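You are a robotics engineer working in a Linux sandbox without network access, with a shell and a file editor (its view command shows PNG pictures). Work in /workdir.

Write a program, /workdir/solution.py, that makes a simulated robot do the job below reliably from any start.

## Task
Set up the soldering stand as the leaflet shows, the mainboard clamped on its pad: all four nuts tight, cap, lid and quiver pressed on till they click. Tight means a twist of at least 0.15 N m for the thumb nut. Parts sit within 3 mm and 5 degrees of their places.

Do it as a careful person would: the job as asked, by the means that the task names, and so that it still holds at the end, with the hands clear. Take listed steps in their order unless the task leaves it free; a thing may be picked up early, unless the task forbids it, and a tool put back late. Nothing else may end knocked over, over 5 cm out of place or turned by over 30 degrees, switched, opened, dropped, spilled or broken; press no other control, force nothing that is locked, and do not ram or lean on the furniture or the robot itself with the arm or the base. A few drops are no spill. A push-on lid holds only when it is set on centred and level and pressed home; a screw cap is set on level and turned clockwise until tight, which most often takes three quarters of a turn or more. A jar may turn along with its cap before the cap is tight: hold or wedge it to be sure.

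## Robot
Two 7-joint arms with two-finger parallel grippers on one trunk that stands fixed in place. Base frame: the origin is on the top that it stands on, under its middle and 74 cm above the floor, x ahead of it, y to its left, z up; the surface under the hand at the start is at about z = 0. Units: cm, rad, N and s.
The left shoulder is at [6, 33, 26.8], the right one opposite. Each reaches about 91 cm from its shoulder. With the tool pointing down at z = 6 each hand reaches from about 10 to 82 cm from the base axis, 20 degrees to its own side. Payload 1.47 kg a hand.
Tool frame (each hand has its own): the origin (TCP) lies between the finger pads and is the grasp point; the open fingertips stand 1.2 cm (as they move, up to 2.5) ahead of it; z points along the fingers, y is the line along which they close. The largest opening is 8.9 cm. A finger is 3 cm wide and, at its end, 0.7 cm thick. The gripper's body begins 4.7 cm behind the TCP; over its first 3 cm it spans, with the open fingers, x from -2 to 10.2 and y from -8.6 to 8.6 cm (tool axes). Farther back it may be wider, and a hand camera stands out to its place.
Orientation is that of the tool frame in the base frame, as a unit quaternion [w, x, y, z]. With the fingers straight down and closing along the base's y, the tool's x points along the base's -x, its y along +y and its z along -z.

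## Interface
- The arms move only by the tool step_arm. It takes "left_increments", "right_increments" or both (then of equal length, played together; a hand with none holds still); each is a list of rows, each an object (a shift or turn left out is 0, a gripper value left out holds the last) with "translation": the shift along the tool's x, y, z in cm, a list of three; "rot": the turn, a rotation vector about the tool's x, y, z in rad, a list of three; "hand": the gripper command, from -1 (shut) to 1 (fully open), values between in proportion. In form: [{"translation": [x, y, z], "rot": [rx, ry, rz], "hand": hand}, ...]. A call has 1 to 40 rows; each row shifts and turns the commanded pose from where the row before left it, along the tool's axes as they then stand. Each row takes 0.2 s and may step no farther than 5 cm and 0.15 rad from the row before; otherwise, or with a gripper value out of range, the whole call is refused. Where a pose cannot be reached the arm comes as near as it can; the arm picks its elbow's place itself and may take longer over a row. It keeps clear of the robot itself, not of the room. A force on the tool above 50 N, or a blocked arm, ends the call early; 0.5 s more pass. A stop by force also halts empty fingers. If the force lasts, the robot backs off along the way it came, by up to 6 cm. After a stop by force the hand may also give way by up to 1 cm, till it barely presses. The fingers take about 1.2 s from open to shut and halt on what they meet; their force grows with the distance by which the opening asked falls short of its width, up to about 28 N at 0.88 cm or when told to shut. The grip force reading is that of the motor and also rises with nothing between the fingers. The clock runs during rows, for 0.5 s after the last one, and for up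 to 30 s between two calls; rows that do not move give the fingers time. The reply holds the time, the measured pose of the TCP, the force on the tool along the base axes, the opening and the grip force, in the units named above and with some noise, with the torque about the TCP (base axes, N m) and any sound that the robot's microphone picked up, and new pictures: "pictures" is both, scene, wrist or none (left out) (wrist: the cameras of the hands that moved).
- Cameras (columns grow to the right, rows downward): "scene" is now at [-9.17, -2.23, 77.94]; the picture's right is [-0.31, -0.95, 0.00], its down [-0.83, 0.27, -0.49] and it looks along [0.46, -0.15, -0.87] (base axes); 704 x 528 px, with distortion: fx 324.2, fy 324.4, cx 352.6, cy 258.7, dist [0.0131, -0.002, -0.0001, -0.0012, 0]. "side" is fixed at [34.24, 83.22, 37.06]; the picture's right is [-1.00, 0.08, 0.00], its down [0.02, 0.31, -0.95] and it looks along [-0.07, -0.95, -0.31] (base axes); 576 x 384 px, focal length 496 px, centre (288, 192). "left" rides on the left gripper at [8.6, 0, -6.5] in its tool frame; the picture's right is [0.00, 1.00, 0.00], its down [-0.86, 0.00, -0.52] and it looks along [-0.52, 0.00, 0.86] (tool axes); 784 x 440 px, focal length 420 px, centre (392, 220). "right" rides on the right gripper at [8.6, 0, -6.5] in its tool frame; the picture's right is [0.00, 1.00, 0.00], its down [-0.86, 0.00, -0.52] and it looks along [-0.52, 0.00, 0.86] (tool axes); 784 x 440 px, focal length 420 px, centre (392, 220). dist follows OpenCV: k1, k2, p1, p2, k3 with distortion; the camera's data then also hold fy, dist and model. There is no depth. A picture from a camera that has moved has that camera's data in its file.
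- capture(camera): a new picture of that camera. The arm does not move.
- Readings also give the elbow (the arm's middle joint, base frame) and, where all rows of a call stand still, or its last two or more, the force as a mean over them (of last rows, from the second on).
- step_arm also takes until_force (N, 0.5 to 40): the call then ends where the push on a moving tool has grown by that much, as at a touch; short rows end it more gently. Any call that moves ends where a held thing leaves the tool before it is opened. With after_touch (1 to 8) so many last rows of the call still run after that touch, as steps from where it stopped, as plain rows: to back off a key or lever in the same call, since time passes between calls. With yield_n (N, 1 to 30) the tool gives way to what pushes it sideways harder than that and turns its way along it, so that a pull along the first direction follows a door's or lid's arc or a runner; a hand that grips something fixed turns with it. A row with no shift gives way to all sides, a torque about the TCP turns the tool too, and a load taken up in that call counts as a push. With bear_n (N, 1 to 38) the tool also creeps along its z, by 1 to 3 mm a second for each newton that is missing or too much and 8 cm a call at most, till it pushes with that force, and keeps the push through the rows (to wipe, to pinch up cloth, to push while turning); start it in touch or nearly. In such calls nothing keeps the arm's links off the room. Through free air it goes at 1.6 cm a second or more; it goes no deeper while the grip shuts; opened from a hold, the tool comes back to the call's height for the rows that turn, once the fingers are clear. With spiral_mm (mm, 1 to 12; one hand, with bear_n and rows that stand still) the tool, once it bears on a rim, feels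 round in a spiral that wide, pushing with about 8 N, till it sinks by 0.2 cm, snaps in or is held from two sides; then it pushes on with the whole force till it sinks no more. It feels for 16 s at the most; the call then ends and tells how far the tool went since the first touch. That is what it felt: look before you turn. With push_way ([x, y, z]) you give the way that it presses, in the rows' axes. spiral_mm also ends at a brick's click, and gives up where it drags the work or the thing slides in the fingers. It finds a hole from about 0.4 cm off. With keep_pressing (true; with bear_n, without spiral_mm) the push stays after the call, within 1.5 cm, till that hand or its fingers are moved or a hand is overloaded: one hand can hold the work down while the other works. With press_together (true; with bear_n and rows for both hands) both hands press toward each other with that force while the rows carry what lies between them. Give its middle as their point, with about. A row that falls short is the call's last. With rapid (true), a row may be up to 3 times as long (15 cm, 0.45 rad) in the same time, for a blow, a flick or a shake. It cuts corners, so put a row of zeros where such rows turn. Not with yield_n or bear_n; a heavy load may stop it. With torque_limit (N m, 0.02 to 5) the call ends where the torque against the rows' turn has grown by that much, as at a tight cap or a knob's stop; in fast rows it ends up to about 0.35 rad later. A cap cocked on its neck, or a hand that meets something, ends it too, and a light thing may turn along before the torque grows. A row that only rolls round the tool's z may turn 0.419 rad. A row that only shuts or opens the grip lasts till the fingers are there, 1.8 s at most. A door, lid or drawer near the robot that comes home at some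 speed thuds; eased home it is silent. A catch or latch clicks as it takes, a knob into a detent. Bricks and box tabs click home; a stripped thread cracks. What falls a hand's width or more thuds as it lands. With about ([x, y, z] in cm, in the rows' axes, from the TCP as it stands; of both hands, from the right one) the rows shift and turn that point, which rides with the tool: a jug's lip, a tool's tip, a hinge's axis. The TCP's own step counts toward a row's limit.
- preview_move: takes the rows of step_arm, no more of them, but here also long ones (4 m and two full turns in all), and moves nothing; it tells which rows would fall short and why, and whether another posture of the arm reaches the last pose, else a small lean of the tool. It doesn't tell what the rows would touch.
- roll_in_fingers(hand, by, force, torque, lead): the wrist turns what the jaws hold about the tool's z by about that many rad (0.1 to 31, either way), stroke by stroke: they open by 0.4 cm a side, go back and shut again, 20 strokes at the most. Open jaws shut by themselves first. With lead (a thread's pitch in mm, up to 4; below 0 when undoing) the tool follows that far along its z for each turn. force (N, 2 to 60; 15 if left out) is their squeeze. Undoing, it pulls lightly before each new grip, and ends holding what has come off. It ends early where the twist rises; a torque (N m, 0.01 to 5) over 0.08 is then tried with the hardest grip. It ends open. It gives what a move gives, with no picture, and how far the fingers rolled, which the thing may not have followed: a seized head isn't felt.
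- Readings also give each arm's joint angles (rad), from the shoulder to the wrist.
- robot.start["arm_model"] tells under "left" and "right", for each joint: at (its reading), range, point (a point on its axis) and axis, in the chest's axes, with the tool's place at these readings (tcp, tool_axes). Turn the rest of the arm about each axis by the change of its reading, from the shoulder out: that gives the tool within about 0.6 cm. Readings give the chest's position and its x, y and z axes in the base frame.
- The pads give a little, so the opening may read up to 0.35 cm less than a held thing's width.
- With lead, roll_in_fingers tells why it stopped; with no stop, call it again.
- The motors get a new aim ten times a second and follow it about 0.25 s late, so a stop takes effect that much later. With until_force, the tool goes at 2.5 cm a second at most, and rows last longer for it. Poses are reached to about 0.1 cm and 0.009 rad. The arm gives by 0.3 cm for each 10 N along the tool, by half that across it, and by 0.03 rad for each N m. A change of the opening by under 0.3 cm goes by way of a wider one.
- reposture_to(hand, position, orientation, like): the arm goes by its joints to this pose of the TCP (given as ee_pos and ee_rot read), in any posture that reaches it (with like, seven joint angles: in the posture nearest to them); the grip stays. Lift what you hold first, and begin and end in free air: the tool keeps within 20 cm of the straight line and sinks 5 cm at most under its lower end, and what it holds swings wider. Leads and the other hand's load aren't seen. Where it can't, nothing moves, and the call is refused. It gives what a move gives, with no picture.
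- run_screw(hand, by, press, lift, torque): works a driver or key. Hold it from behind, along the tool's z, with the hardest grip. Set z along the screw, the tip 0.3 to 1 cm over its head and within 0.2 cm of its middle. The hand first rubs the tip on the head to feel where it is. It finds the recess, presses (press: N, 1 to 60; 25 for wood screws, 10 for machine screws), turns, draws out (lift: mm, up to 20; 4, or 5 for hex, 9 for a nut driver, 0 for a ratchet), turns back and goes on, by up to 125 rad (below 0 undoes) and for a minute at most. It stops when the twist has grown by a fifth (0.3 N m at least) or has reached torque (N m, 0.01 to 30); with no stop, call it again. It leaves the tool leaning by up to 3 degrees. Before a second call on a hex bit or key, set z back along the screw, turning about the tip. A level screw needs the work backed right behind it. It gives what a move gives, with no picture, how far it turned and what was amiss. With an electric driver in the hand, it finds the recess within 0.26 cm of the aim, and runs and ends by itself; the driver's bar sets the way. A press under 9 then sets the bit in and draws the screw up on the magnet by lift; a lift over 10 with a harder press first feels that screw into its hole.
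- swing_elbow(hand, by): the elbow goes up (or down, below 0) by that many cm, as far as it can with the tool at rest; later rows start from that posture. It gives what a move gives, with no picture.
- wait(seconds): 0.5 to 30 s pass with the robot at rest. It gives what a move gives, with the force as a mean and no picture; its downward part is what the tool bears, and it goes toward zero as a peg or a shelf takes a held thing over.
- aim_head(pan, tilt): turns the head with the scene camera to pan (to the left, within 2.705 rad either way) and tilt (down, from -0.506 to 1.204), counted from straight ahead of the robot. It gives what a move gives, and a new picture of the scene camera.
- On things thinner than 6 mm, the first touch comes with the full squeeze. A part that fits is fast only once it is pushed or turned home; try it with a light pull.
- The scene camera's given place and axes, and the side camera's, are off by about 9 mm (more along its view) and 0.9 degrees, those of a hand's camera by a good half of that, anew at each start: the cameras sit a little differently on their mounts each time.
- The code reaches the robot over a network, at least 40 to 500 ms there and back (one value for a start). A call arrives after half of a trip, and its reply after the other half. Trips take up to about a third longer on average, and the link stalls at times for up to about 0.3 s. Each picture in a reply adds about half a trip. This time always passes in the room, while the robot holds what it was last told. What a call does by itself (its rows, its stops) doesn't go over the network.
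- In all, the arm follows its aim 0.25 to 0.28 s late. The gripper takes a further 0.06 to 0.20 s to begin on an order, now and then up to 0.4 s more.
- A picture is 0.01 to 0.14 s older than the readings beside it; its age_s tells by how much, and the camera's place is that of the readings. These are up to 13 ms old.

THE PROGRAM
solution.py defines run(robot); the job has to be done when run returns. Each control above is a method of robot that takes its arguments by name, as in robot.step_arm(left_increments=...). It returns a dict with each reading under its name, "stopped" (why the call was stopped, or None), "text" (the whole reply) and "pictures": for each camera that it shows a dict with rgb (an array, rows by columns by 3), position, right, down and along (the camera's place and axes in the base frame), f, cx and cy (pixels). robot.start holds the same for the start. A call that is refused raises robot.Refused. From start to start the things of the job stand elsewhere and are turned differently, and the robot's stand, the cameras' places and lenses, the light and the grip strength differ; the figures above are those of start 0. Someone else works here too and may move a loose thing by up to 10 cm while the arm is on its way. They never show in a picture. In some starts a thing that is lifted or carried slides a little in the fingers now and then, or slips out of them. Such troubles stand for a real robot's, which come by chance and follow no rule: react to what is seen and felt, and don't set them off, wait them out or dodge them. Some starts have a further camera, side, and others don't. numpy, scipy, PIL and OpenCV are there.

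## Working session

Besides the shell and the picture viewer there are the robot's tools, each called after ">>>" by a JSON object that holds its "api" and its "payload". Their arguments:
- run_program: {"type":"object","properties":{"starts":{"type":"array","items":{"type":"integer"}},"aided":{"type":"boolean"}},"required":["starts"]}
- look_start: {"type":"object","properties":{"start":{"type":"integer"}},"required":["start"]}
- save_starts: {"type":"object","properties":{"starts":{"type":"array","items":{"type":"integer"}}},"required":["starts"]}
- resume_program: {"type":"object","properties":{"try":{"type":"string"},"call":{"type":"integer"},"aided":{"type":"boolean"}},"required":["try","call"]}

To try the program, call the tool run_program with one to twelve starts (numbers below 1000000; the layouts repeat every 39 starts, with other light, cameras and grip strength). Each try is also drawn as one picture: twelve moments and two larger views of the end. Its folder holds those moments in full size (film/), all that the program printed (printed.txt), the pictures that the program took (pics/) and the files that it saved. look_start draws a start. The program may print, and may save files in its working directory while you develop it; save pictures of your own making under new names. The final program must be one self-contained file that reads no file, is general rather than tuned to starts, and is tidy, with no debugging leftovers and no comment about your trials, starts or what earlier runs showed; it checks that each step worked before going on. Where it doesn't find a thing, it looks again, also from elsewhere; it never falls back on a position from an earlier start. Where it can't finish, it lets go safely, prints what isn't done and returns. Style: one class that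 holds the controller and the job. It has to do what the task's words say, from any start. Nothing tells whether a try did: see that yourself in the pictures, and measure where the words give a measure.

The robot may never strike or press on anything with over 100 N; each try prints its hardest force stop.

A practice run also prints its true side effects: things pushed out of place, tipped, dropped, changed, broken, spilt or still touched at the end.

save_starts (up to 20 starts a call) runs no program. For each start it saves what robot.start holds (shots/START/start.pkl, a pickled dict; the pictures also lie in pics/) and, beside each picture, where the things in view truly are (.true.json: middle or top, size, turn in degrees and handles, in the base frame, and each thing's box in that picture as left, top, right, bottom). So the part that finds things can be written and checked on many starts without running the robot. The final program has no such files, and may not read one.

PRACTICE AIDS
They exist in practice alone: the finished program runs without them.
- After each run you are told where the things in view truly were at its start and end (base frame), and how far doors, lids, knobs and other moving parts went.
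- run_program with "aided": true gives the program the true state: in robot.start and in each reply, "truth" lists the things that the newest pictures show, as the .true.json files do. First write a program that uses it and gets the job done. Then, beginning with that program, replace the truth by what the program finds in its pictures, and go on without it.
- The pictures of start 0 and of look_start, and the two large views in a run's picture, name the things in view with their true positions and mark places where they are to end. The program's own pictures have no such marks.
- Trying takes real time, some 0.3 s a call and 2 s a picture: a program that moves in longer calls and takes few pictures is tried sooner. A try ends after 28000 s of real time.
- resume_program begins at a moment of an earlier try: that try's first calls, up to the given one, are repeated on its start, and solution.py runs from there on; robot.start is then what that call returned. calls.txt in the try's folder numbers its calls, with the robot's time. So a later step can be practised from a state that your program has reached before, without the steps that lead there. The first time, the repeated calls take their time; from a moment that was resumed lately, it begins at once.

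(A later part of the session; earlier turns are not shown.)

```bash
cd /workdir && cat src/20_motion.py
```

```text
class SolderingStand:
    """The controller of both arms and the job they do."""

    def __init__(self, robot):
        self.robot = robot
        self.now = robot.start
        self.chains = {arm: self.read_chain(arm) for arm in ARMS}
        for arm in ARMS:
            self.chains[arm].parked = self.balls(arm, np.r_[REST, 0])
        self.room = self.mat = self.base = None
        self.trays = self.racks = NOTHING
        self.offset = {arm: np.zeros(3) for arm in ARMS}
        self.mount = {arm: np.eye(4) for arm in ARMS}
        self.calibrated = set()
        self.tint = {}
        self.things = []
        self.load = {arm: np.zeros((0, 3)) for arm in ARMS}
        self.aim = {}
        self.level, self.skyline = 0.0, 8.5
        self.shunned = []

    # ------------------------------------------------------------ kinematics

    def read_chain(self, arm):
        """Joint axes, tool pose and covering balls of the upright arm."""
        model = self.robot.start["arm_model"][arm]
        moved = frame(self.robot.start["chest position"])
        points, axes = [], []
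        for point, axis, angle in zip(model["point"], model["axis"], model["at"]):
            axis = unit(np.array(axis, float))
            points.append(carry(moved, point))
            axes.append(moved[:3, :3] @ axis)
            moved = moved @ frame(point, -angle * axis) @ frame(-np.array(point))
        tool = frame(model["tcp"], Rotation.from_matrix(np.transpose(model["tool_axes"])).as_rotvec())
        tool = moved @ tool
        balls = {link: np.array(rows, float) + [*points[0], 0] for link, rows in LINK_BALLS.items()}
        balls[7] = np.c_[carry(tool, HAND_BALLS[:, :3]), HAND_BALLS[:, 3]]
        return SimpleNamespace(points=np.array(points), axes=np.array(axes), tool=tool,
                               balls=balls, limits=np.array(model["range"]))

    def links(self, arm, joints):
        """How each link has moved from the upright arm."""
        chain = self.chains[arm]
        moved = [np.eye(4)]
        for point, axis, angle in zip(chain.points, chain.axes, joints):
            step = frame(turn=angle * axis)
            step[:3, 3] = point - step[:3, :3] @ point
            moved.append(moved[-1] @ step)
        return np.array(moved)

    def tool_at(self, arm, joints):
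        return self.links(arm, joints)[7] @ self.chains[arm].tool

    def balls(self, arm, joints):
        moved = self.links(arm, joints)
        return np.vstack([np.c_[carry(moved[link], rows[:, :3]), rows[:, 3]]
                          for link, rows in self.chains[arm].balls.items()])

    def seed(self, arm, pose, swivel):
        """Rough elbow-up joints for a pose."""
        chain = self.chains[arm]
        wrist = carry(pose, (0, 0, -24.7)) - chain.points[0]
        stretch = np.clip(np.hypot(*wrist[:2]) / 60, 0.2, 1.1)
        joints = np.array([np.arctan2(wrist[1], wrist[0]) * chain.axes[0, 2] - swivel, 1.7 * stretch - 1.1,
                           swivel, 3.3 - 1.9 * stretch, 0, 0.9, 0])
        joints[6] = (yaw_of(inverse(self.tool_at(arm, joints)) @ pose)
                     * np.sign(chain.axes[6] @ chain.tool[:3, 2]))
        return joints

    def solve(self, arm, pose, seed):
        """Joints near the seed, and with its third joint, that give a tool pose; or None."""
        chain = self.chains[arm]
        joints = np.array(seed, float)
        free = [0, 1, 3, 4, 5, 6]
        for _ in range(30):
            moved = self.links(arm, joints)
            tool = moved[7] @ chain.tool
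            error = np.r_[pose[:3, 3] - tool[:3, 3], 30 * turn_of(pose @ inverse(tool))]
            if np.abs(error).max() < 0.01:
                joints[[0, 4, 6]] = wrap(joints[[0, 4, 6]])
                inside = (joints > chain.limits[:, 0] + 0.04) & (joints < chain.limits[:, 1] - 0.04)
                return joints if inside.all() and joints[3] < 3.08 else None
            axes = np.einsum("nij,nj->ni", moved[:7, :3, :3], chain.axes)
            points = np.einsum("nij,nj->ni", moved[:7, :3, :3], chain.points) + moved[:7, :3, 3]
            rates = np.c_[np.cross(axes, tool[:3, 3] - points), 30 * axes][free].T
            step = np.linalg.solve(rates.T @ rates + 0.5 * np.eye(6), rates.T @ error)
            joints[free] += step / max(1.0, np.abs(step).max() / 0.5)
        return None

    # -------------------------------------------------------------- clearance

    def room_gap(self, points):
        """Distance of points from the walls and the easels."""
        x, y, z = np.moveaxis(points, -1, 0)
        gap = np.minimum(self.room.back - x, y - self.room.right)
        for front, low, high in self.room.easels:
            ahead = (front + EASEL_SLOPE * z - x) / np.hypot(1, EASEL_SLOPE)
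            outside = np.stack([ahead, np.maximum(low - y, y - high), z - EASEL_HEIGHT])
            gap = np.minimum(gap, np.linalg.norm(np.maximum(outside, 0), axis=0)
                             + np.minimum(outside.max(0), 0))
        return gap

    @staticmethod
    def column_gap(points, columns=COLUMNS):
        gaps = []
        for start, end, radius in columns:
            start, along = np.array(start, float), np.subtract(end, start)
            share = np.clip((points - start) @ along / (along @ along), 0, 1)
            gaps.append(np.linalg.norm(points - start - share[..., None] * along, axis=-1) - radius)
        return np.min(gaps, axis=0)

    def clearance(self, arm, joints, parked=False):
        """Least distance of the arm from the room, the columns and the other arm, as it is or parked."""
        balls = self.balls(arm, joints)
        points, radii = balls[:, :3], balls[:, 3]
        other = self.other(arm)
        theirs = self.chains[other].parked if parked else self.balls(other, self.joints(other))
        gaps = [np.linalg.norm(points[:, None] - theirs[:, :3], axis=2) - theirs[:, 3] - radii[:, None],
                self.column_gap(points[2:]) - radii[2:], points[:, 2] - radii + 1.0]
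        if self.room:
            gaps.append(self.room_gap(points) - radii)
        return min(gap.min() for gap in gaps)

    def posture(self, arm, poses):
        """Joints for each of some poses near each other, in the clearest posture; and its clearance."""
        best, gap = None, 0.0
        spans = [np.linalg.norm(carry(pose, (0, 0, -24.7)) - self.chains[arm].points[0]) for pose in poses]
        for swivel in SWIVELS if max(spans) < 75 else ():
            way = [self.seed(arm, poses[0], swivel)]
            for pose in poses:
                way.append(self.solve(arm, pose, way[-1]))
                if way[-1] is None or (len(way) > 2 and np.abs(way[-1] - way[-2]).max() > 2.2):
                    break
            else:
                least = min(self.clearance(arm, joints, parked=True) for joints in way[1:])
                if least > gap + (0 if best is None else 0.7):
                    best, gap = way[1:], least
                if gap > 1.5:
                    break
        return best, gap

    def headroom(self, arm, pose):
        """How far the tool and its load are above the height at which they pass over everything."""
        return pose[2, 3] + (self.load[arm] @ pose[2, :3]).min(initial=-3.0) - self.skyline - 2.5

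    def way_is_free(self, arm, start, end, floor, need):
        """Whether the joints may go straight from start to end, with no less headroom than floor."""
        shares = np.linspace(0, 1, 4 + int(10 * np.abs(end - start).max()))[1:]
        for share in np.r_[shares[::3], shares[1::3], shares[2::3]]:
            joints = start + share * (end - start)
            tool = self.tool_at(arm, joints)
            lowest = min(self.headroom(arm, tool), self.balls(arm, joints)[:, 2].min() - self.skyline - 5.5)
            if lowest < floor or self.clearance(arm, joints) < need:
                return False
            load = carry(tool, self.load[arm])
            if len(load) and min(self.room_gap(load).min(), self.column_gap(load).min()) < need:
                return False
        return True

    def route(self, arm, start, end):
        """Postures to pass on a free way from start to end, or None."""
        floor = min(-2.0, *(self.headroom(arm, self.tool_at(arm, q)) - 1.0 for q in (start, end)))
        need = min(1.0, *(self.clearance(arm, q) - 0.3 for q in (start, end)))
        if self.way_is_free(arm, start, end, floor, need):
            return [end]
        limits = self.chains[arm].limits + [0.08, -0.08]
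        dice = np.random.default_rng(0)
        trees = [[[start]], [[end]]]
        for attempt in range(600):
            grown, facing = trees[attempt % 2], trees[1 - attempt % 2]
            aim = start + dice.random() * (end - start)
            aim = np.clip(aim + dice.normal(size=7) * (0.15 + attempt / 500), *limits.T)
            branch = min(grown, key=lambda way: np.abs(way[-1] - aim).sum())
            if not self.way_is_free(arm, branch[-1], aim, floor, need):
                continue
            grown.append(branch + [aim])
            for twig in (facing[0], min(facing, key=lambda way: np.abs(way[-1] - aim).sum())):
                if self.way_is_free(arm, aim, twig[-1], floor, need):
                    way = grown[-1] + twig[::-1]
                    return self.shortened(arm, way[::-1] if attempt % 2 else way, floor, need)
        return None

    def shortened(self, arm, way, floor, need):
        kept, at = [], 0
        while at < len(way) - 1:
            at = next(k for k in range(len(way) - 1, at, -1)
                      if k == at + 1 or self.way_is_free(arm, way[at], way[k], floor, need))
            kept.append(way[at])
        return kept

    # ----------------------------------------------------------------- moving

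    @staticmethod
    def other(arm):
        return ARMS[1 - ARMS.index(arm)]

    def joints(self, arm):
        return np.array(self.now[arm + "_joint angles"], float)

    def width(self, arm):
        return self.now[arm + "_width"]

    def pose(self, arm):
        """The tool's pose, in the frame in which its camera is placed."""
        w, x, y, z = self.now[arm + "_ee_rot"]
        return frame(self.now[arm + "_ee_pos"] + self.offset[arm],
                     Rotation.from_quat([x, y, z, w]).as_rotvec())

    def order(self, control, **arguments):
        self.now = getattr(self.robot, control)(**arguments)
        if self.now["stopped"] or "bear_n" in arguments or "torque" in arguments:
            self.aim = {}
        return self.now

    def rows(self, start, end, stride=3.0):
        """Rows that lead the tool straight from one pose to another."""
        change = inverse(start) @ end
        turn = turn_of(change)
        count = int(max(np.linalg.norm(change[:3, 3]) / stride, np.linalg.norm(turn) / 0.12)) + 1
        return [{"translation": (change[:3, 3] @ frame(turn=turn * i / count)[:3, :3] / count).tolist(),
                 "rot": (turn / count).tolist()} for i in range(count)]

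    def play(self, arm, rows, **options):
        for first in range(0, len(rows), 40):
            self.order("step_arm", **{arm + "_increments": rows[first:first + 40]}, **options)
            if self.now["stopped"]:
                break
        return self.now

    def move(self, arm, pose, stride=3.0, **options):
        """A short straight move, counted from the pose that the arm was last told where that is known."""
        start = self.aim.get(arm, self.pose(arm))
        self.aim[arm] = pose
        self.play(arm, self.rows(start, pose, stride), **options)
        if np.linalg.norm((self.pose(arm) - pose)[:3, 3]) > 0.6:
            self.aim = {}
        return self.now

    def overhead(self, arm, pose, more=0.0):
        return shifted(pose, UP * max(0.0, more - self.headroom(arm, pose)))

    def rise(self, arm, more=0.0):
        if self.headroom(arm, self.pose(arm)) < more - 1.0:
            self.move(arm, self.overhead(arm, self.pose(arm), more))

    def swing(self, arm, joints):
        """Go straight by the joints to a posture, in legs that are nearly straight for the tool."""
        start = self.joints(arm)
        ends = [self.tool_at(arm, q)[:3, 3] for q in (start, (start + joints) / 2, joints)]
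        if np.linalg.norm(ends[1] - (ends[0] + ends[2]) / 2) > 12 or ends[1][2] < min(ends[0][2], ends[2][2]) - 3:
            return self.swing(arm, (start + joints) / 2) and self.swing(arm, joints)
        pose = self.tool_at(arm, joints)
        x, y, z, w = Rotation.from_matrix(pose[:3, :3]).as_quat().tolist()
        try:
            self.order("reposture_to", hand=arm, position=pose[:3, 3].tolist(),
                       orientation=[w, x, y, z], like=joints.tolist())
        except self.robot.Refused as refusal:
            self.note("refused", str(refusal)[:200])
            return False
        if self.now["stopped"]:
            return False
        self.aim[arm] = shifted(pose, self.offset[arm])
        return np.abs(self.joints(arm) - joints).max() < 0.5

    def travel(self, arm, *poses, pictures="none"):
        """Bring the tool to the first pose, in a posture that suits all; tells whether it got there."""
        self.park(self.other(arm))
        high = self.overhead(arm, poses[0])
        postures, _ = self.posture(arm, [high, *poses])
        if postures is None:
            return False
        self.rise(arm)
        way = self.route(arm, self.joints(arm), postures[0])
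        if way is None or not all(self.swing(arm, joints) for joints in way):
            self.shunned.append((arm, poses[-1]))
            return False
        if high[2, 3] > poses[0][2, 3] + 0.05:
            self.move(arm, poses[0], pictures=pictures)
        return not self.now["stopped"] and np.linalg.norm(self.pose(arm)[:3, 3] - poses[0][:3, 3]) < 1.0

    def parked(self, arm):
        return np.abs(self.joints(arm)[:6] - REST).max() < 0.15

    def park(self, arm):
        """Raise the arm over its own base, where it is in nobody's way."""
        if self.parked(arm):
            return True
        rest = np.r_[REST, np.clip(self.joints(arm)[6], -2.9, 2.9)]
        self.rise(arm)
        way = self.route(arm, self.joints(arm), rest)
        if way and all(self.swing(arm, joints) for joints in way):
            return True
        self.rise(arm, 25.0)
        return self.swing(arm, rest)

    def grip(self, arm, width, **options):
        """Bring the fingers to an opening, or shut them on what is between them."""
        return self.play(arm, [{"hand": float(np.clip(2 * width / OPEN - 1, -1, 1))}], **options)

    # ---------------------------------------------------------------- the room

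    def measure_room(self):
        """Find the two walls and the easels from where the green mat ends."""
        self.mat = np.zeros(FLOOR.shape[:2], bool)
        for pan in (0.45, -0.45):
            self.mat |= self.mat_in(self.order("aim_head", pan=pan, tilt=1.0)["pictures"]["scene"])
        self.room = self.room_from(self.mat)

    @staticmethod
    def mat_in(picture):
        """Which points of the floor grid the head camera shows as mat."""
        axes = np.array([picture["right"], picture["down"], picture["along"]])
        local = (FLOOR.reshape(-1, 3) - picture["position"]) @ axes.T
        lens = np.array([[picture["f"], 0, picture["cx"]],
                         [0, picture.get("fy", picture["f"]), picture["cy"]], [0, 0, 1.0]])
        local[:, 2] = np.maximum(local[:, 2], 0.3 * np.linalg.norm(local, axis=1))
        pixels = cv2.projectPoints(local, np.zeros(3), np.zeros(3), lens,
                                   np.array(picture.get("dist", np.zeros(5)), float))[0]
        pixels = pixels.reshape(*FLOOR.shape[:2], 2).astype(np.float32)
        image = cv2.remap(cv2.GaussianBlur(picture["rgb"].astype(np.float32), (0, 0), 0.9),
                          pixels[..., 0], pixels[..., 1], cv2.INTER_LINEAR)
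        logs = np.log(image + 2)
        tint = logs[..., [0, 2]] - logs[..., 1:2]
        near = (FLOOR[..., 0] < 50) & (np.abs(FLOOR[..., 1]) < 50) & (image[..., 1] > 10)
        green = near & (tint.sum(-1) < np.percentile(tint[near].sum(-1), 40))
        mat = np.linalg.norm(tint - np.median(tint[green], axis=0), axis=-1) < 0.11
        mat &= np.abs(logs[..., 1] - np.median(logs[green, 1])) < 0.55
        return ndimage.binary_opening(mat, np.ones((4, 4)))

    @staticmethod
    def room_from(mat):
        xs, ys = FLOOR[:, 0, 0], FLOOR[0, :, 1]
        labels, _ = ndimage.label(mat)
        sizes = np.bincount(labels.ravel())
        mat = mat & (sizes[labels] > 400)
        back = xs[np.flatnonzero(mat.sum(1) > 20).max()]
        right = ys[np.flatnonzero(mat.sum(0) > 30).min()]
        row = np.searchsorted(xs, back - 14)
        covered, _ = ndimage.label(~mat[row - 2:row + 3].any(0) & (ys > right))
        easels = []
        for (span,) in ndimage.find_objects(covered):
            if span.stop - span.start < 40:
                continue
            fronts = [xs[np.flatnonzero(column).max()] for column in mat[:row, span].T if column.any()]
            if not fronts:
                continue
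            front = np.percentile(fronts, 60)
            edge = np.searchsorted(xs, front + 2.0)
            sides = np.flatnonzero(~mat[edge:edge + 3, span].any(0)) + span.start
            easels.append((front, ys[sides.min()], ys[sides.max()]))
        return SimpleNamespace(back=back, right=right, easels=easels)
```

```bash
cd /workdir && cat src/30_vision.py
```

```text
    # ---------------------------------------------------------------- pictures

    def view_of(self, arm, picture, width):
        """A hand camera's picture, made ready for fitting."""
        seen = frame(picture["position"], Rotation.from_matrix(
            np.transpose([picture["right"], picture["down"], picture["along"]])).as_rotvec())
        image = cv2.GaussianBlur(picture["rgb"].astype(np.float32), (0, 0), 0.7)
        tool = seen @ inverse(CAMERA_MOUNT)
        return SimpleNamespace(arm=arm, seen=seen, tool=tool, image=image,
                               colours=self.colours_of(arm, image, picture["f"] / seen[2, 3]),
                               focal=picture["f"], centre=np.array([picture["cx"], picture["cy"]]),
                               fingers=placed(fingers(width, 0.1 if arm in self.calibrated else 0.7), tool))

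    def colours_of(self, arm, image, scale):
        """Red, blue, light and glint of each pixel; scale is in pixels to the cm."""
        logs = np.log(cv2.GaussianBlur(image, (0, 0), 0.6) + 1)
        tints, light = logs[..., [0, 2]] - logs[..., 1:2], logs[..., 1].copy()
        coarse, lit = tints[4::8, 4::8], light[4::8, 4::8]
        tint = self.tint.get(arm, np.float32((-0.19, -0.19)))
        for near in (0.12, 0.07, 0.06):
            mat = (np.linalg.norm(coarse - tint, axis=-1) < near) & (lit > 3.5)
            tint = np.median(coarse[mat], axis=0) if mat.sum() > 400 else tint
        self.tint.setdefault(arm, tint)
        usual = np.median(lit[mat]) if mat.sum() > 200 else np.median(lit) - 0.3
        spread = [cv2.GaussianBlur(np.float32(layer), (0, 0), scale / 2) for layer in (mat * (lit - usual), mat)]
        level = cv2.resize(spread[0] / (spread[1] + 0.03), light.shape[::-1]) + usual
        glint = cv2.morphologyEx(light, cv2.MORPH_TOPHAT, np.ones((int(5 * scale),) * 2))
        return np.float32(np.dstack([tints - tint, light - level, glint]))

    def look(self, arm):
        """The picture that came with the arm's last move, or else a new one."""
        if arm not in (self.now.get("pictures") or {}):
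            self.play(arm, [{}], pictures="wrist")
        view = self.view_of(arm, self.now["pictures"][arm], self.width(arm))
        self.offset[arm] = view.tool[:3, 3] - self.now[arm + "_ee_pos"]
        return view

    def camera(self, view):
        return view.seen @ self.mount[view.arm]

    def pixels(self, view, points):
        local = carry(inverse(self.camera(view)), points)
        return view.focal * local[..., :2] / np.maximum(local[..., 2:], 0.5) + view.centre

    def rays(self, view, pixels):
        """The camera's place, and the ways from it through some pixels."""
        camera = self.camera(view)
        local = np.c_[(pixels - view.centre) / view.focal, np.ones(len(pixels))]
        return camera[:3, 3], unit(local @ camera[:3, :3].T)

    @staticmethod
    def inside(view, pixels, border=3):
        return (np.abs(pixels - view.centre) < view.centre - border).all(-1)

    def visible(self, view, points, solids=NOTHING):
        eye = self.camera(view)[:3, 3]
        hits = ray_hits(joined([solids, view.fingers]), eye, points - eye, 0.012).min(0)
        return (hits > 1) & self.inside(view, self.pixels(view, points))

    @staticmethod
    def sample(image, pixels):
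        pixels = pixels.astype(np.float32)
        return cv2.remap(image, pixels[..., 0], pixels[..., 1], cv2.INTER_LINEAR, borderMode=cv2.BORDER_REPLICATE)

    @staticmethod
    def likenesses(colours, paint):
        """How well colours match each shade of a paint, from 0 to 1."""
        red, blue, light, glint = np.moveaxis(colours, -1, 0)
        values = dict(red=red, blue=blue, cool=blue - red, light=light, glint=glint)
        within = [np.min([np.minimum(values[name] - low, high - values[name]) / SOFTNESS[name]
                          for name, (low, high) in ranges.items()], axis=0) for ranges in PAINTS[paint]]
        return np.clip(np.array(within) + 0.5, 0, 1)

    def likeness(self, colours, paint):
        return self.likenesses(colours, paint).max(0)

    # ------------------------------------------------------------ model fitting

    def outline(self, kind, pose, view, hidden):
        """The model's edge points that show: in its own frame, as pixels, and their ways in the picture."""
        eye = self.camera(view)[:3, 3]
        local = np.concatenate([kind.rims, flanks(kind.solids, carry(inverse(pose), eye), kind.spacing)])
        edges, own = carry_edges(pose, local), placed(kind.solids, pose)
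        if hidden is None:
            shows = ray_hits(own, eye, edges[:, 0] - eye, 0.012).min(0) > 1
        else:
            shows = self.visible(view, edges[:, 0], joined([own, hidden]))
        at, ahead, aside = np.moveaxis(self.pixels(view, edges[shows, :1] + edges[shows] * [[0], [0.01], [0.01]]), 1, 0)
        return local[shows, 0], at, unit(ahead - at), aside - at

    def match(self, kind, pose, view, hidden, reach):
        """For the model's visible edge points, the picture's edge within reach (cm) of each."""
        points, at, along, darker = self.outline(kind, pose, view, hidden)
        if len(points) == 0:
            return None
        eye, normal = self.camera(view)[:3, 3], along[:, ::-1] * [-1, 1]
        darker = np.sign((darker * normal).sum(1))
        scale = view.focal / np.median(np.linalg.norm(carry(pose, points) - eye, axis=1))
        span = max(2.0, max(reach, 0.07) * scale)
        steps = np.arange(-int(2 * span) - 3, int(2 * span) + 4) / 2
        line = at[:, None] + steps[:, None] * normal[:, None]
        profile = sum(self.sample(view.image, line + aside * along[:, None]) for aside in (-1.5, 0, 1.5)) / 3
        change, steps = profile[:, 2:] - profile[:, :-2], steps[1:-1]
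        slope = np.linalg.norm(change, axis=2) * (change.sum(2) * darker[:, None] <= 0)
        peaks = (slope[:, 1:-1] >= slope[:, 2:]) & (slope[:, 1:-1] > slope[:, :-2])
        worth = peaks * slope[:, 1:-1] ** 0.7 * np.exp(-(steps[1:-1] / span) ** 2)
        best, rows = worth.argmax(1) + 1, np.arange(len(at))
        before, top, after = (slope[rows, best + k] for k in (-1, 0, 1))
        miss = steps[best] + np.clip(0.25 * (before - after) / np.minimum(before + after - 2 * top, -1e-3), -0.5, 0.5)
        return SimpleNamespace(view=view, points=points, found=at + miss[:, None] * normal, normal=normal,
                               miss=miss, weight=np.clip((top - 1.5) / 9, 0, 1) * (worth.max(1) > 0), span=span,
                               slack=max(1.2, 0.05 * scale))

    def adjust(self, kind, pose, matches, prior=None, calibrate=False):
        """The pose, and if asked the camera's mount, that best explain the matched edges.

        A prior is a pose to stay near, and the weights of the shifts and turns from it
        along the axes of some frame.
        """
        matches = [match for match in matches if match]
        centre, axes, weights = prior or (pose, np.eye(4), np.ones(6))
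        for _ in range(4 if matches else 0):
            middle = carry(pose, kind.middle)
            normal, right = np.diag([3, 3, 3, 9, 9, 9] * 2).astype(float), np.zeros(12)
            for match in matches:
                camera, points = self.camera(match.view), carry(pose, match.points)
                local = carry(inverse(camera), points)
                miss = ((self.pixels(match.view, points) - match.found) * match.normal).sum(1)
                slant = (match.normal * local[:, :2]).sum(1) / local[:, 2]
                rate = np.c_[match.normal, -slant] * match.view.focal / local[:, 2:]
                world = rate @ camera[:3, :3].T
                rates = np.c_[world, np.cross(points - middle, world), -rate, -np.cross(local, rate)]
                trust = match.weight ** 2 / (1 + (miss / max(0.5, match.span / 4)) ** 2)
                normal += rates.T @ (rates * trust[:, None])
                right -= rates.T @ (miss * trust)
            both = np.kron(np.eye(2), axes[:3, :3])
            stiffness = both @ np.diag(weights) @ both.T
            normal[:6, :6] += stiffness
            right[:6] += stiffness @ np.r_[carry(centre, kind.middle) - middle, turn_of(centre @ inverse(pose))]
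            count = 12 if calibrate else 6
            step = np.linalg.solve(normal[:count, :count], right[:count])
            pose = frame(middle + step[:3], step[3:6]) @ shifted(pose, -middle)
            if calibrate:
                arm = matches[0].view.arm
                self.mount[arm] = self.mount[arm] @ frame(step[6:9], step[9:])
        return pose

    def fit(self, kind, pose, views, hidden=NOTHING, reaches=(0.4, 0.2, 0.1), prior=None):
        """Refine a pose on the edges; also gives the share of the model's edges that were met."""
        for reach in reaches:
            moved = self.adjust(kind, pose, [self.match(kind, pose, view, hidden, reach) for view in views], prior)
            pose = moved if kind.fold else moved @ frame(turn=-UP * yaw_of(inverse(pose) @ moved))
        matches = [self.match(kind, pose, view, hidden, 0.0) for view in views]
        met = [match.weight ** 0.5 / (1 + (match.miss / match.slack) ** 4) for match in matches if match]
        return pose, sum(one.sum() for one in met) / (sum(len(one) for one in met) + 8)

    def refit(self, kind, view, hidden, prior, nudges):
        """The best fit on one picture, begun from the prior's pose with each of some nudges along its axes."""
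        expected, axes, _ = prior
        middle, best = carry(expected, kind.middle), (expected, -1.0)
        for *shift, turn in [(0, 0, 0, 0), *nudges]:
            start = frame(middle + axes[:3, :3] @ shift, axes[:3, 2] * turn) @ shifted(expected, -middle)
            pose, met = self.fit(kind, start, [view], hidden, (0.25, 0.15, 0.1, 0.07), prior)
            best = (pose, met) if met > best[1] + 0.03 else best
            if best[1] > 0.68:
                break
        return best

    def window(self, kind, view, spot, hidden):
        """The picture round a spot, in cells: their rays, colours and the ways of their edges."""
        eye, centre = self.camera(view)[:3, 3], self.pixels(view, spot)
        cell = max(0.8, (kind.size + 0.2) * view.focal / np.linalg.norm(spot - eye) / (CELLS - 4))
        steps = np.arange(-CELLS - SLIDE, CELLS + SLIDE + 1) * cell
        grid = np.stack(np.meshgrid(steps, steps), -1) + centre
        rays = self.rays(view, grid.reshape(-1, 2))[1]
        clear = ray_hits(joined([hidden, view.fingers]), eye, rays).min(0).reshape(grid.shape[:2])
        clear[~self.inside(view, grid, 0)] = 0.0
        free = clear > np.linalg.norm(spot - eye) - 0.5
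        image = self.sample(cv2.GaussianBlur(view.image, (0, 0), 0.4 * cell), grid)
        down, across = np.gradient(image, axis=(0, 1))
        ways = np.dstack([(across ** 2 - down ** 2).sum(2), 2 * (across * down).sum(2)])
        ways *= free[..., None] / (np.linalg.norm(ways, axis=2, keepdims=True) + 30 * min(cell, 3))
        colours = self.sample(view.colours, grid)
        like = np.dstack([self.likeness(colours, paint) for paint in kind.paints])
        layers = np.dstack([cv2.GaussianBlur(ways, (0, 0), 0.7), like * free[..., None]])
        return SimpleNamespace(view=view, eye=eye, centre=centre, cell=cell, clear=clear, like=like,
                               rays=rays.reshape(*clear.shape, 3), layers=np.float32(layers))

    @staticmethod
    def render(kind, pose, eye, rays):
        """For a grid of rays: where the model is met, which paints show, and the ring round them."""
        hits = ray_hits(placed(kind.solids, pose), eye, rays.reshape(-1, 3)).reshape(-1, *rays.shape[:2])
        depth, paint = hits.min(0), kind.solids["paint"][hits.argmin(0)]
        painted = np.dstack([np.isfinite(depth) & (paint == one) for one in kind.paints])
        ring = (cv2.dilate(np.uint8(painted.any(2)), np.ones((7, 7))) > 0) & np.isinf(depth)
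        return depth, painted, ring

    def overlap(self, kind, pose, windows):
        """How well the model's paint and that of the pictures cover each other."""
        common, either = 0.0, 8.0
        for window in windows:
            depth, painted, ring = self.render(kind, pose, window.eye, window.rays)
            painted &= (depth < window.clear + 0.3)[..., None]
            common += window.like[painted].sum()
            either += painted.sum() + window.like[ring & np.isinf(window.clear), 0].sum()
        return common / either

    def slide(self, kind, pose, window):
        """How well the model agrees with a window at each small shift across it."""
        _, painted, ring = self.render(kind, pose, window.eye, window.rays[SLIDE:-SLIDE, SLIDE:-SLIDE])
        pattern = np.zeros((*ring.shape, 2 + len(kind.paints)), np.float32)
        pattern[..., 2:] = 0.7 * painted / (painted.sum() + 5)
        pattern[..., 2] -= 0.5 * ring / (ring.sum() + 5)
        _, at, along, _ = self.outline(kind, pose, window.view, None)
        u, v = np.clip(np.round((at - window.centre) / window.cell).astype(int) + CELLS, 0, 2 * CELLS).T
        ways = np.c_[along[:, 1] ** 2 - along[:, 0] ** 2, -2 * along[:, 0] * along[:, 1]]
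        np.add.at(pattern[..., :2], (v, u), ways / (len(ways) + 5))
        return cv2.matchTemplate(window.layers, pattern, cv2.TM_CCORR)

    def guesses(self, kind, windows, spot, count):
        """The most likely ways for a thing to rest near a spot."""
        side = np.arange(-SLIDE + 2, SLIDE - 1) * (kind.size + 0.2) / (CELLS - 4)
        levels = np.unique([0, 0.25, 0.5, 0.75, 1.0, kind.lies] if kind.lies else [0.0])
        shifts = np.stack(np.meshgrid(side, side, levels - kind.lies), -1).reshape(-1, 3)
        cells = [(self.pixels(one.view, spot + shifts) - one.centre) / one.cell + SLIDE for one in windows]
        unlikely = 0.04 * np.abs(shifts[:, 2])
        ranked = []
        for rest in kind.rests:
            pose = shifted(rest, (*(spot - carry(rest, kind.middle))[:2], kind.lies))
            agreement = np.mean([self.sample(self.slide(kind, pose, window), at[None])[0]
                                 for window, at in zip(windows, cells)], axis=0) - unlikely
            ranked.append((agreement.max() - 0.05 * min(tilt_of(pose), 1.5), shifted(pose, shifts[agreement.argmax()])))
        kept = []
        for _, pose in sorted(ranked, key=lambda entry: -entry[0]):
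            if len(kept) < count and all(np.linalg.norm(turn_of(pose @ inverse(other))) > 0.3 for other in kept):
                kept.append(pose)
        return kept

    def judge(self, kind, guess, windows, hidden):
        """Fit a guess to the windows' pictures; gives the pose and a score from 0 to 1."""
        prior = guess, np.eye(4), np.array([0, 0, 20, 30 * kind.size ** 2, 30 * kind.size ** 2, 0])
        pose, met = self.fit(kind, guess, [window.view for window in windows], hidden,
                             (max(0.3, kind.size / 12), 0.3, 0.15, 0.1), prior)
        lowest = carry(pose, kind.hull)[:, 2].min() - self.level
        afloat = max(0.0, -0.3 - lowest, lowest - max(kind.lies, BASE_TOP) - 0.4)
        afloat += 5 * max(0.0, 0.3 - distance_to(hidden, carry(pose, kind.middle))) * (kind not in TRAYS)
        return pose, (met + self.overlap(kind, pose, windows)) / 2 - 0.2 * afloat - 0.03 * min(tilt_of(pose), 1.5)

    def windows(self, kind, views, spot, hidden):
        """Windows on a spot in the few views that show it best."""
        around = spot + 0.5 * kind.size * np.array([(0, 0, 0), (1, 0, 0), (-1, 0, 0), (0, 1, 0), (0, -1, 0)])
        shares = [self.visible(view, around, NOTHING).mean() for view in views]
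        views = [views[k] for k in np.argsort(shares)[::-1] if shares[k] >= max(0.3, max(shares) - 0.3)]
        views = [view for view in views if view.arm == views[0].arm or len(self.calibrated) == 2]
        return [self.window(kind, view, spot, hidden) for view in views[:3]]

    def identify(self, kind, views, spot, hidden, tries=3):
        """The pose in which a thing of this kind fits best near a spot, and its score."""
        windows = self.windows(kind, views, spot, hidden)
        if not windows:
            return frame(spot), 0.0
        return max((self.judge(kind, guess, windows, hidden) for guess in self.guesses(kind, windows, spot, tries)),
                   key=lambda result: result[1])

    def masks(self, view, paint):
        """The pixels of each shade of a paint, and those of all its shades together."""
        masks = list(np.uint8(self.likenesses(view.colours, paint) > 0.5))
        return masks + [np.max(masks, axis=0)] * (len(masks) > 1)

    def spots(self, kind, views, hidden):
        """Places where the views show a patch of about the kind's colour and size."""
        level = kind.lies + carry(kind.rests[0], kind.middle)[2]
        found = []
        for view, mask in [(view, mask) for view in views for mask in self.masks(view, kind.paints[0])]:
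            for one in joined([view.fingers, hidden]):
                outline = self.pixels(view, rims(one[None], 9.0, every=True)[:, 0])
                cv2.fillConvexPoly(mask, cv2.convexHull(np.int32(outline)), 0)
            scale = view.focal / np.linalg.norm(self.camera(view)[2, 3] - level)
            mask = cv2.morphologyEx(mask, cv2.MORPH_CLOSE, np.ones((3, 3)))
            mask = cv2.morphologyEx(mask, cv2.MORPH_OPEN, np.ones((max(2, int(scale * min(0.4, kind.area / 40))),) * 2))
            for contour in cv2.findContours(mask, cv2.RETR_EXTERNAL, cv2.CHAIN_APPROX_SIMPLE)[0]:
                if cv2.contourArea(contour) < 8:
                    continue
                eye, rays = self.rays(view, cv2.convexHull(contour)[:, 0])
                if rays[:, 2].max() > -0.2:
                    continue
                patch = cv2.moments(np.float32(eye + rays * (level - eye[2]) / rays[:, 2:])[:, :2].copy())
                ratio = patch["m00"] / kind.area
                if 0.2 < ratio < 5.0:
                    spot = np.array([patch["m10"] / patch["m00"], patch["m01"] / patch["m00"], level])
                    if self.on_bench(spot, eye):
                        found.append((abs(np.log(ratio)), spot))
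        kept = []
        for _, spot in sorted(found, key=lambda entry: entry[0]):
            if all(np.linalg.norm(spot - other) > max(1.2, 0.4 * np.sqrt(kind.area)) for other in kept):
                kept.append(spot)
        return kept

    def on_bench(self, spot, eye):
        """Whether a spot seen from the eye is at this workplace, and no part of the room or the robot."""
        sight = spot + np.linspace(0, 1, 25)[:, None] * (eye - spot)
        return (self.room_gap(sight).min() > 1.0 and self.column_gap(sight).min() > 0.8
                and spot[0] > -2 and spot[1] < self.room.right + BENCH_WIDTH)

    def find(self, kind, views, hidden, count):
        """The best few things of a kind in the views."""
        results = [self.identify(kind, views, spot, hidden) for spot in self.spots(kind, views, hidden)[:count + 10]]
        things = []
        for pose, score in sorted(results, key=lambda result: -result[1]):
            self.note("   ", kind.name, pose[:3, 3].round(1), round(np.degrees(tilt_of(pose))), round(score, 2))
            thing = SimpleNamespace(kind=kind, pose=pose, score=score, seat=None)
            apart = all(np.linalg.norm(self.middle(thing) - self.middle(other)) > (13 if kind in TRAYS else 1.1)
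                        for other in things)
            if score > LIKELY and apart and self.room_gap(carry(pose, kind.hull)).min() > -1.5:
                things.append(thing)
        return things[:count]

    @staticmethod
    def middle(thing):
        return carry(thing.pose, thing.kind.middle)

    @staticmethod
    def solids_of(things):
        return joined(placed(thing.kind.solids, thing.pose) for thing in things)
```

```bash
cd /workdir && cat src/40_survey.py src/50_plan.py
```

```text
    # ------------------------------------------------------------ looking round

    def obstacles(self, but=None, near=None):
        """Solids of all that stands on the bench, or of that near a point."""
        solids = joined([self.trays, self.racks, self.others(but)])
        if near is None:
            return solids
        size = np.hypot(np.linalg.norm(solids["half"], axis=1), solids["height"])
        return solids[np.linalg.norm(solids["pose"][:, :2, 3] - near[:2], axis=1) < size + 17]

    def hand_gap(self, poses, width, solids):
        """For each tool pose, the least distance of the hand from the bench and from some solids."""
        poses = np.reshape(poses, (-1, 4, 4))
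        points = hand_points(width) @ poses[:, :3, :3].transpose(0, 2, 1) + poses[:, None, :3, 3]
        return np.minimum(distance_to(solids, points), points[..., 2] - self.level).min(1)

    def setbacks(self, arm, poses):
        """For each tool pose, how often one much like it has not worked out."""
        counts = np.zeros(len(poses))
        for pose in (pose for whose, pose in self.shunned if whose == arm):
            counts += ((np.linalg.norm(poses[:, :3, 3] - pose[:3, 3], axis=1) < 3.0)
                       & (np.linalg.norm(poses[:, :3, :3] - pose[:3, :3], axis=(1, 2)) < 0.6))
        return counts

    def arms_for(self, point):
        """Both arms, first the one to which a point lies handier."""
        return sorted(ARMS, key=lambda arm: 7 * self.parked(arm)
                      + abs(np.linalg.norm(point[:2] - self.chains[arm].points[0, :2]) - 40))

    @staticmethod
    def aimed(point, yaw, lean, distance):
        """The tool pose whose camera looks at a point from a distance."""
        pose = hand_down((0, 0, 0), yaw, lean)
        return shifted(pose, point - carry(pose @ CAMERA_MOUNT, (0, -0.06 * distance, distance)))

    def vantages(self, arm, point, distance, count, apart, leans=(0.0, 0.5, 0.9, -0.25), but=None):
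        """Some poses that the arm can take to see a point from ways well apart."""
        outward = np.arctan2(*(point - self.chains[arm].points[0])[1::-1])
        solids, chosen = self.obstacles(but, point), []
        for lean, more in [(lean, more) for more in (0, 6, 14) for lean in leans]:
            for turn in (1.9, 4.4, 3.14, 0.9, 5.4, 2.5, 3.8, 1.4, 4.9, 0.4, 5.9):
                pose = self.aimed(point, outward + turn + np.pi, lean, distance + more)
                eye = (pose @ CAMERA_MOUNT)[:3, 3]
                if (all(apart(pose @ CAMERA_MOUNT, other @ CAMERA_MOUNT) for other in chosen)
                        and not self.setbacks(arm, pose[None])[0]
                        and self.on_bench(point + UP, eye) and ray_hits(solids, eye, point[None] + UP - eye).min(initial=9) > 0.9
                        and self.hand_gap([pose, self.overhead(arm, pose)], OPEN, self.obstacles(near=point)).min() > 2.0
                        and self.posture(arm, [self.overhead(arm, pose), pose])[1] > 0.8):
                    chosen.append(pose)
                    if len(chosen) == count:
                        return chosen
        return chosen

    def views_from(self, arm, poses):
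        if poses and self.width(arm) < OPEN - 0.5:
            self.rise(arm)
            self.grip(arm, OPEN)
        return [self.look(arm) for pose in poses if self.travel(arm, pose, pictures="wrist")]

    def views_on(self, point, but=None, distance=21.0):
        """Two close views of a point, or as many as can be had."""
        def apart(one, other):
            return one[:3, 2] @ other[:3, 2] < 0.82

        views = []
        for arm in self.arms_for(point):
            poses = self.vantages(arm, point, distance, 2, apart, but=but)
            views += self.views_from(arm, poses[:2 - len(views)])
            if len(views) == 2:
                break
        return views

    def sweep(self, aside=0.0):
        """Pictures straight down from high up, along the whole workplace."""
        views = []
        for y in self.room.right + np.linspace(18, BENCH_WIDTH - 4, 7):
            point = np.array([self.room.back - 41 + aside, y, 0.0])
            for arm in self.arms_for(point) if abs(y) > 15 else [ARMS[int(y < 0)], ARMS[int(y >= 0)]]:
                got = self.views_from(arm, [self.aimed(point, np.pi / 2, CAMERA_LEAN, 46.0)])
                views += got
                if got:
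                    break
        return views

    def map_mat(self, views):
        """Let the hand cameras' view of the mat, and so of the room, replace the head's."""
        seen, mat = np.zeros((2, *self.mat.shape), bool)
        for view in views:
            shows = self.visible(view, FLOOR.reshape(-1, 3)).reshape(mat.shape)
            seen |= shows
            mat |= shows & (self.likeness(self.sample(view.colours, self.pixels(view, FLOOR)), "mat") > 0.5)
        self.mat = np.where(seen, ndimage.binary_opening(mat, np.ones((3, 3))), self.mat)
        self.room = self.room_from(self.mat)

    def calibrate(self, arm):
        """Find how a hand's camera sits on its mount, from pictures of the base taken at many angles."""
        def apart(one, other):
            return np.linalg.norm(turn_of(one @ inverse(other))) > 0.85

        middle = self.middle(self.base)
        poses = self.vantages(arm, middle, 23.0, 4, apart, leans=(0.0, 0.3))
        poses += self.vantages(arm, middle, 25.0, 6 - len(poses), apart, leans=(1.0, 0.7))
        outward = np.arctan2(*(middle - self.chains[arm].points[0])[1::-1])
        poses.sort(key=lambda pose: (np.arctan2(pose[1, 0], pose[0, 0]) - outward + np.pi) % (2 * np.pi))
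        return self.solve_mount(self.views_from(arm, poses))

    def solve_mount(self, views):
        pose, loose = self.base.pose, (self.base.pose, np.eye(4), np.array([0, 0, 10, 2e4, 2e4, 0]))
        fits = [self.fit(BASE, pose, [view], reaches=(1.8, 1.4, 1.0, 0.6, 0.4, 0.2, 0.1), prior=loose) for view in views]
        matches = [self.match(BASE, own, view, NOTHING, 0.1) for view, (own, met) in zip(views, fits) if met > 0.45]
        self.note("calibration", [round(met, 2) for _, met in fits])
        if len(matches) < 3:
            return False
        for span in (60.0, 12.0, 4.0):
            for match in matches:
                match.span = span
            pose = self.adjust(BASE, pose, matches, calibrate=True)
        for reach in (0.3, 0.15, 0.1):
            pose = self.adjust(BASE, pose, [self.match(BASE, pose, view, NOTHING, reach) for view in views], calibrate=True)
        met = self.fit(BASE, pose, views, reaches=())[1]
        self.note(views[0].arm, "mount", self.mount[views[0].arm][:3, 3].round(2), turn_of(self.mount[views[0].arm]).round(4),
                  "base", pose[:3, 3].round(3), turn_of(pose).round(4), round(met, 2))
        if met > 0.5:
            self.level = (pose[2, 3] + self.level * len(self.calibrated)) / (1 + len(self.calibrated))
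            self.base.pose = laid_flat(pose, self.level)
            self.calibrated.add(views[0].arm)
        return met > 0.5

    def take_stock(self, views):
        """Find the trays and the parts in the views of a sweep."""
        for kind in KINDS[1:]:
            hidden = self.solids_of(self.things)
            for thing in self.find(kind, views, hidden, kind.count):
                if kind in TRAYS:
                    fits = [(*self.identify(tray, views, self.middle(thing), hidden), tray) for tray in TRAYS]
                    pose, _, tray = max(fits, key=lambda fit: fit[1])
                    self.trays = joined([self.trays, placed(tray.solids, laid_flat(pose, self.level))])
                else:
                    self.things.append(thing)
                    if thing.score > SURE and carry(thing.pose, kind.hull)[:, 2].min() > kind.lies - 0.4:
                        self.racks = joined([self.racks, placed(kind.rack, thing.pose)])

    def level_under(self, point):
        """The height of the mat or the tray under a point."""
        return TRAY_TOP if distance_to(self.trays, np.r_[point[:2], self.level + TRAY_TOP / 2]) < 0 else 0.0

    def settled(self, kind, pose):
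        """A fitted pose, laid flat where it is nearly so, and turned to show its tilt about its own y."""
        if kind.reversible and pose[2, 2] < 0:
            pose = pose @ kind.same[len(kind.same) // 2]
        lowest = kind.hull[:, 2].min()
        for level in [self.level_under(pose[:3, 3])] + [kind.lies] * bool(len(kind.rack)):
            if kind.size * tilt_of(pose) < 0.22 and abs(pose[2, 3] + lowest - level - self.level) < 0.25:
                return laid_flat(pose, self.level + level - lowest)
        return pose if kind.fold else pose @ frame(turn=UP * np.arctan2(pose[2, 1], pose[2, 0]))

    def others(self, thing):
        return self.solids_of(other for other in self.things if other is not thing)

    def locate(self, thing):
        """Look closely at where a thing should be, and round about; tells whether it was found."""
        kind = thing.kind
        for _ in range(2):
            views = self.views_on(self.middle(thing), thing)
            pose, thing.score = self.identify(kind, views, self.middle(thing), self.others(thing), tries=5)
            self.note("locate", kind.name, pose[:3, 3].round(2), round(np.degrees(tilt_of(pose))), round(thing.score, 2))
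            if thing.score > SURE:
                thing.pose = self.settled(kind, pose)
                return True
            nearby = self.find(kind, views, self.others(thing), 1)
            if not nearby or nearby[0].score < SURE - 0.05:
                break
            thing.pose = nearby[0].pose
        return False

    def seek(self, kind):
        """A loose thing of a kind, looked at closely; None if several sweeps show none."""
        for aside in (None, 0.0, -11.0, 9.0):
            if aside is None:
                guesses = [thing for thing in self.things if thing.kind is kind and thing.seat is None]
            else:
                sure = self.solids_of(thing for thing in self.things if thing.score > SURE + 0.1)
                guesses = self.find(kind, self.sweep(aside), sure, 4)
            for thing in sorted(guesses, key=lambda thing: -thing.score):
                self.forget(thing)
                if self.locate(thing):
                    self.things.append(thing)
                    return thing
        return None

    def forget(self, thing):
        self.things = [other for other in self.things if other is not thing]

    # --------------------------------------------------------- planning grasps

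    @staticmethod
    def holds(kind, any_way):
        """Ways to hold a part, best first: their cost, the grip's width and the tool's pose in the part's frame."""
        found = []
        for grip in kind.grips:
            leans, offsets, reaches = grip.leans, grip.offsets, grip.reaches
            if any_way:
                leans, offsets = range(-180, 180, 10), (0.0, 0.7, -0.7, 1.1, -1.1)
                reaches = sorted({*reaches, 0.4, 0.7} - {0.0}, reverse=True)
            for lean, offset, reach in product(leans, offsets, reaches):
                hold = (hand_down(UP * grip.height, grip.spin, np.radians(lean))
                        @ frame((-offset, 0, reach - fingertip(grip.width))))
                found.append((0.4 * abs(offset) + 1.2 * (reaches[0] - reach), grip.width, hold))
        return sorted(found, key=lambda entry: entry[0])

    def pose_costs(self, poses, widths, solids):
        """What speaks against each tool pose: its slant and a lack of room for the hand; inf if there is none."""
        costs = np.full(len(poses), np.inf)
        slant = np.arccos(np.clip(-poses[:, 2, 2], -1, 1))
        fair = np.flatnonzero((slant < 1.33) & (np.abs(poses[:, 2, 1]) < 0.55) & (poses[:, 2, 0] > -0.6))
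        for width in widths:
            fair = fair[self.hand_gap(poses[fair], width, solids) > 0.07] if len(fair) else fair
        if len(fair):
            room = self.hand_gap(frame(0.3 * UP) @ poses[fair], max(widths), solids)
            costs[fair] = 1.5 * slant[fair] + 2 * np.abs(poses[fair, 2, 1]) + 4 * np.maximum(0, 0.4 - room)
        return costs

    def handiest(self, arm, poses, costs, lift, known):
        """The cheapest of some tool poses that the arm can take, coming from lift off it: its cost and index."""
        outward = poses[:, :2, 3] - self.chains[arm].points[0, :2]
        costs = (costs + 3 * self.setbacks(arm, poses) + 0.15 * (1 - (poses[:, :2, 0] * unit(outward)).sum(1))
                 + 0.04 * np.maximum(0, np.linalg.norm(outward, axis=1) - 52))
        best = np.inf, None
        for k in np.argsort(costs):
            if costs[k] >= best[0]:
                break
            key = (arm, *np.round(poses[k, :3, 3] / 2.5), *np.round(poses[k, :3, :3].ravel() * 12))
            if key not in known:
                hover = shifted(poses[k], lift)
                known[key] = self.posture(arm, [self.overhead(arm, hover), hover, poses[k]])[1]
            if known[key] > 0.6:
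                best = min(best, (costs[k] + 0.4 * max(0.0, 1.5 - known[key]), k))
        return best

    def plan(self, thing, seat, goals, arms, any_way=False):
        """The best way to take a thing with one hand and put it down, or None.

        goals gives the poses it may end in, and their costs, for a way to hold it.
        """
        kind, best, known = thing.kind, None, {}
        starts = thing.pose @ kind.same
        here = self.obstacles(thing, self.middle(thing))
        lift = UP * HOVER if seat is None else self.seat_pose(seat)[:3, 2] * (seat.entry + 1.5)
        for cost, width, hold in self.holds(kind, any_way):
            if best and cost >= best.cost - 0.3:
                break
            picks = starts @ hold
            openings = [(self.pose_costs(picks, (width, width + play), here) + 0.5 * (1.4 - play), width + play)
                        for play in (1.4, 0.7)]
            pick_costs = np.min([costs for costs, _ in openings], axis=0)
            if cost + pick_costs.min() >= (best.cost if best else np.inf):
                continue
            ends, put_costs = goals(hold)
            puts = ends @ hold
            put_costs = put_costs + self.pose_costs(frame(UP * (seat.drop if seat else 0.2)) @ puts,
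                                                    (width, width + 0.8), self.obstacles(thing, ends[0, :3, 3]))
            for rank, arm in enumerate(arms):
                least = cost + 0.1 * rank
                if least + pick_costs.min() + put_costs.min() >= (best.cost if best else np.inf):
                    continue
                pick_cost, i = self.handiest(arm, picks, pick_costs, UP * HOVER, known)
                put_cost, j = (np.inf, None) if i is None else self.handiest(arm, puts, put_costs, lift, known)
                if least + pick_cost + put_cost < (best.cost if best else np.inf):
                    best = SimpleNamespace(cost=least + pick_cost + put_cost, arm=arm, seat=seat, width=width,
                                           opening=min(openings, key=lambda entry: entry[0][i])[1],
                                           start=starts[i], hold=hold, end=ends[j])
        return best

    def seat_pose(self, seat):
        return self.base.pose @ seat.pose

    def plan_direct(self, thing, seat):
        ends = self.seat_pose(seat) @ spins(thing.kind.fold or 24)
        arms = [arm for arm in self.arms_for(self.middle(thing)) if arm in self.calibrated]
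        return self.plan(thing, seat, lambda hold: (ends, 0.0), arms)

    def free_spots(self, thing, seat):
        """Bare places on the mat from which the seat is easy to reach, best first."""
        room = np.minimum(ndimage.distance_transform_edt(self.mat) * 0.5,
                          distance_to(self.obstacles(thing), FLOOR))[::2, ::2].ravel()
        spots = FLOOR[::2, ::2].reshape(-1, 3)
        shoulder = self.chains[self.arms_for(self.seat_pose(seat)[:3, 3])[0]].points[0]
        nearest = self.chains[self.arms_for(self.middle(thing))[0]].points[0]
        costs = sum(np.maximum(0, np.abs(np.linalg.norm(spots[:, :2] - at[:2], axis=1) - 44) - 8) for at in (shoulder, nearest))
        costs += 4 * np.maximum(0, thing.kind.size + 5.5 - room) + 0.05 * np.linalg.norm(spots - self.middle(thing), axis=1)
        costs += 2 * np.maximum(0, 14 - np.minimum(self.room_gap(spots), self.column_gap(spots)))
        kept = []
        for k in np.argsort(costs)[:1500]:
            if room[k] > thing.kind.size + 1.2 and all(np.linalg.norm(spots[k] - spot) > 7 for spot in kept):
                kept.append(spots[k])
        return kept[:4]

    def plan_detour(self, thing, seat):
        """A way to stand a thing on the bare mat; one that is upside down may be laid on its side first."""
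        kind = thing.kind
        tilts = [(tilt, abs(tilt) / 12) for tilt in (0, 10, -10, 20, -20)]
        if kind is IRON or tilt_of(thing.pose) > 2.0:
            tilts = [(90, 0.0), (-90, 0.0)]

        def goals(spot, hold):
            rests = [frame(turn=np.radians(tilt) * hold[:3, 1]) for tilt, _ in tilts]
            rests = [shifted(rest, -np.r_[carry(rest, kind.middle)[:2], carry(rest, kind.hull)[:, 2].min()]) for rest in rests]
            return (np.concatenate([frame(spot + self.level * UP) @ spins(12) @ rest for rest in rests]),
                    np.repeat([cost for _, cost in tilts], 12))

        arms = [arm for arm in self.arms_for(self.middle(thing)) if arm in self.calibrated]
        for spot in self.free_spots(thing, seat):
            plan = self.plan(thing, None, lambda hold: goals(spot, hold), arms, any_way=True)
            if plan:
                return plan
        return None
```

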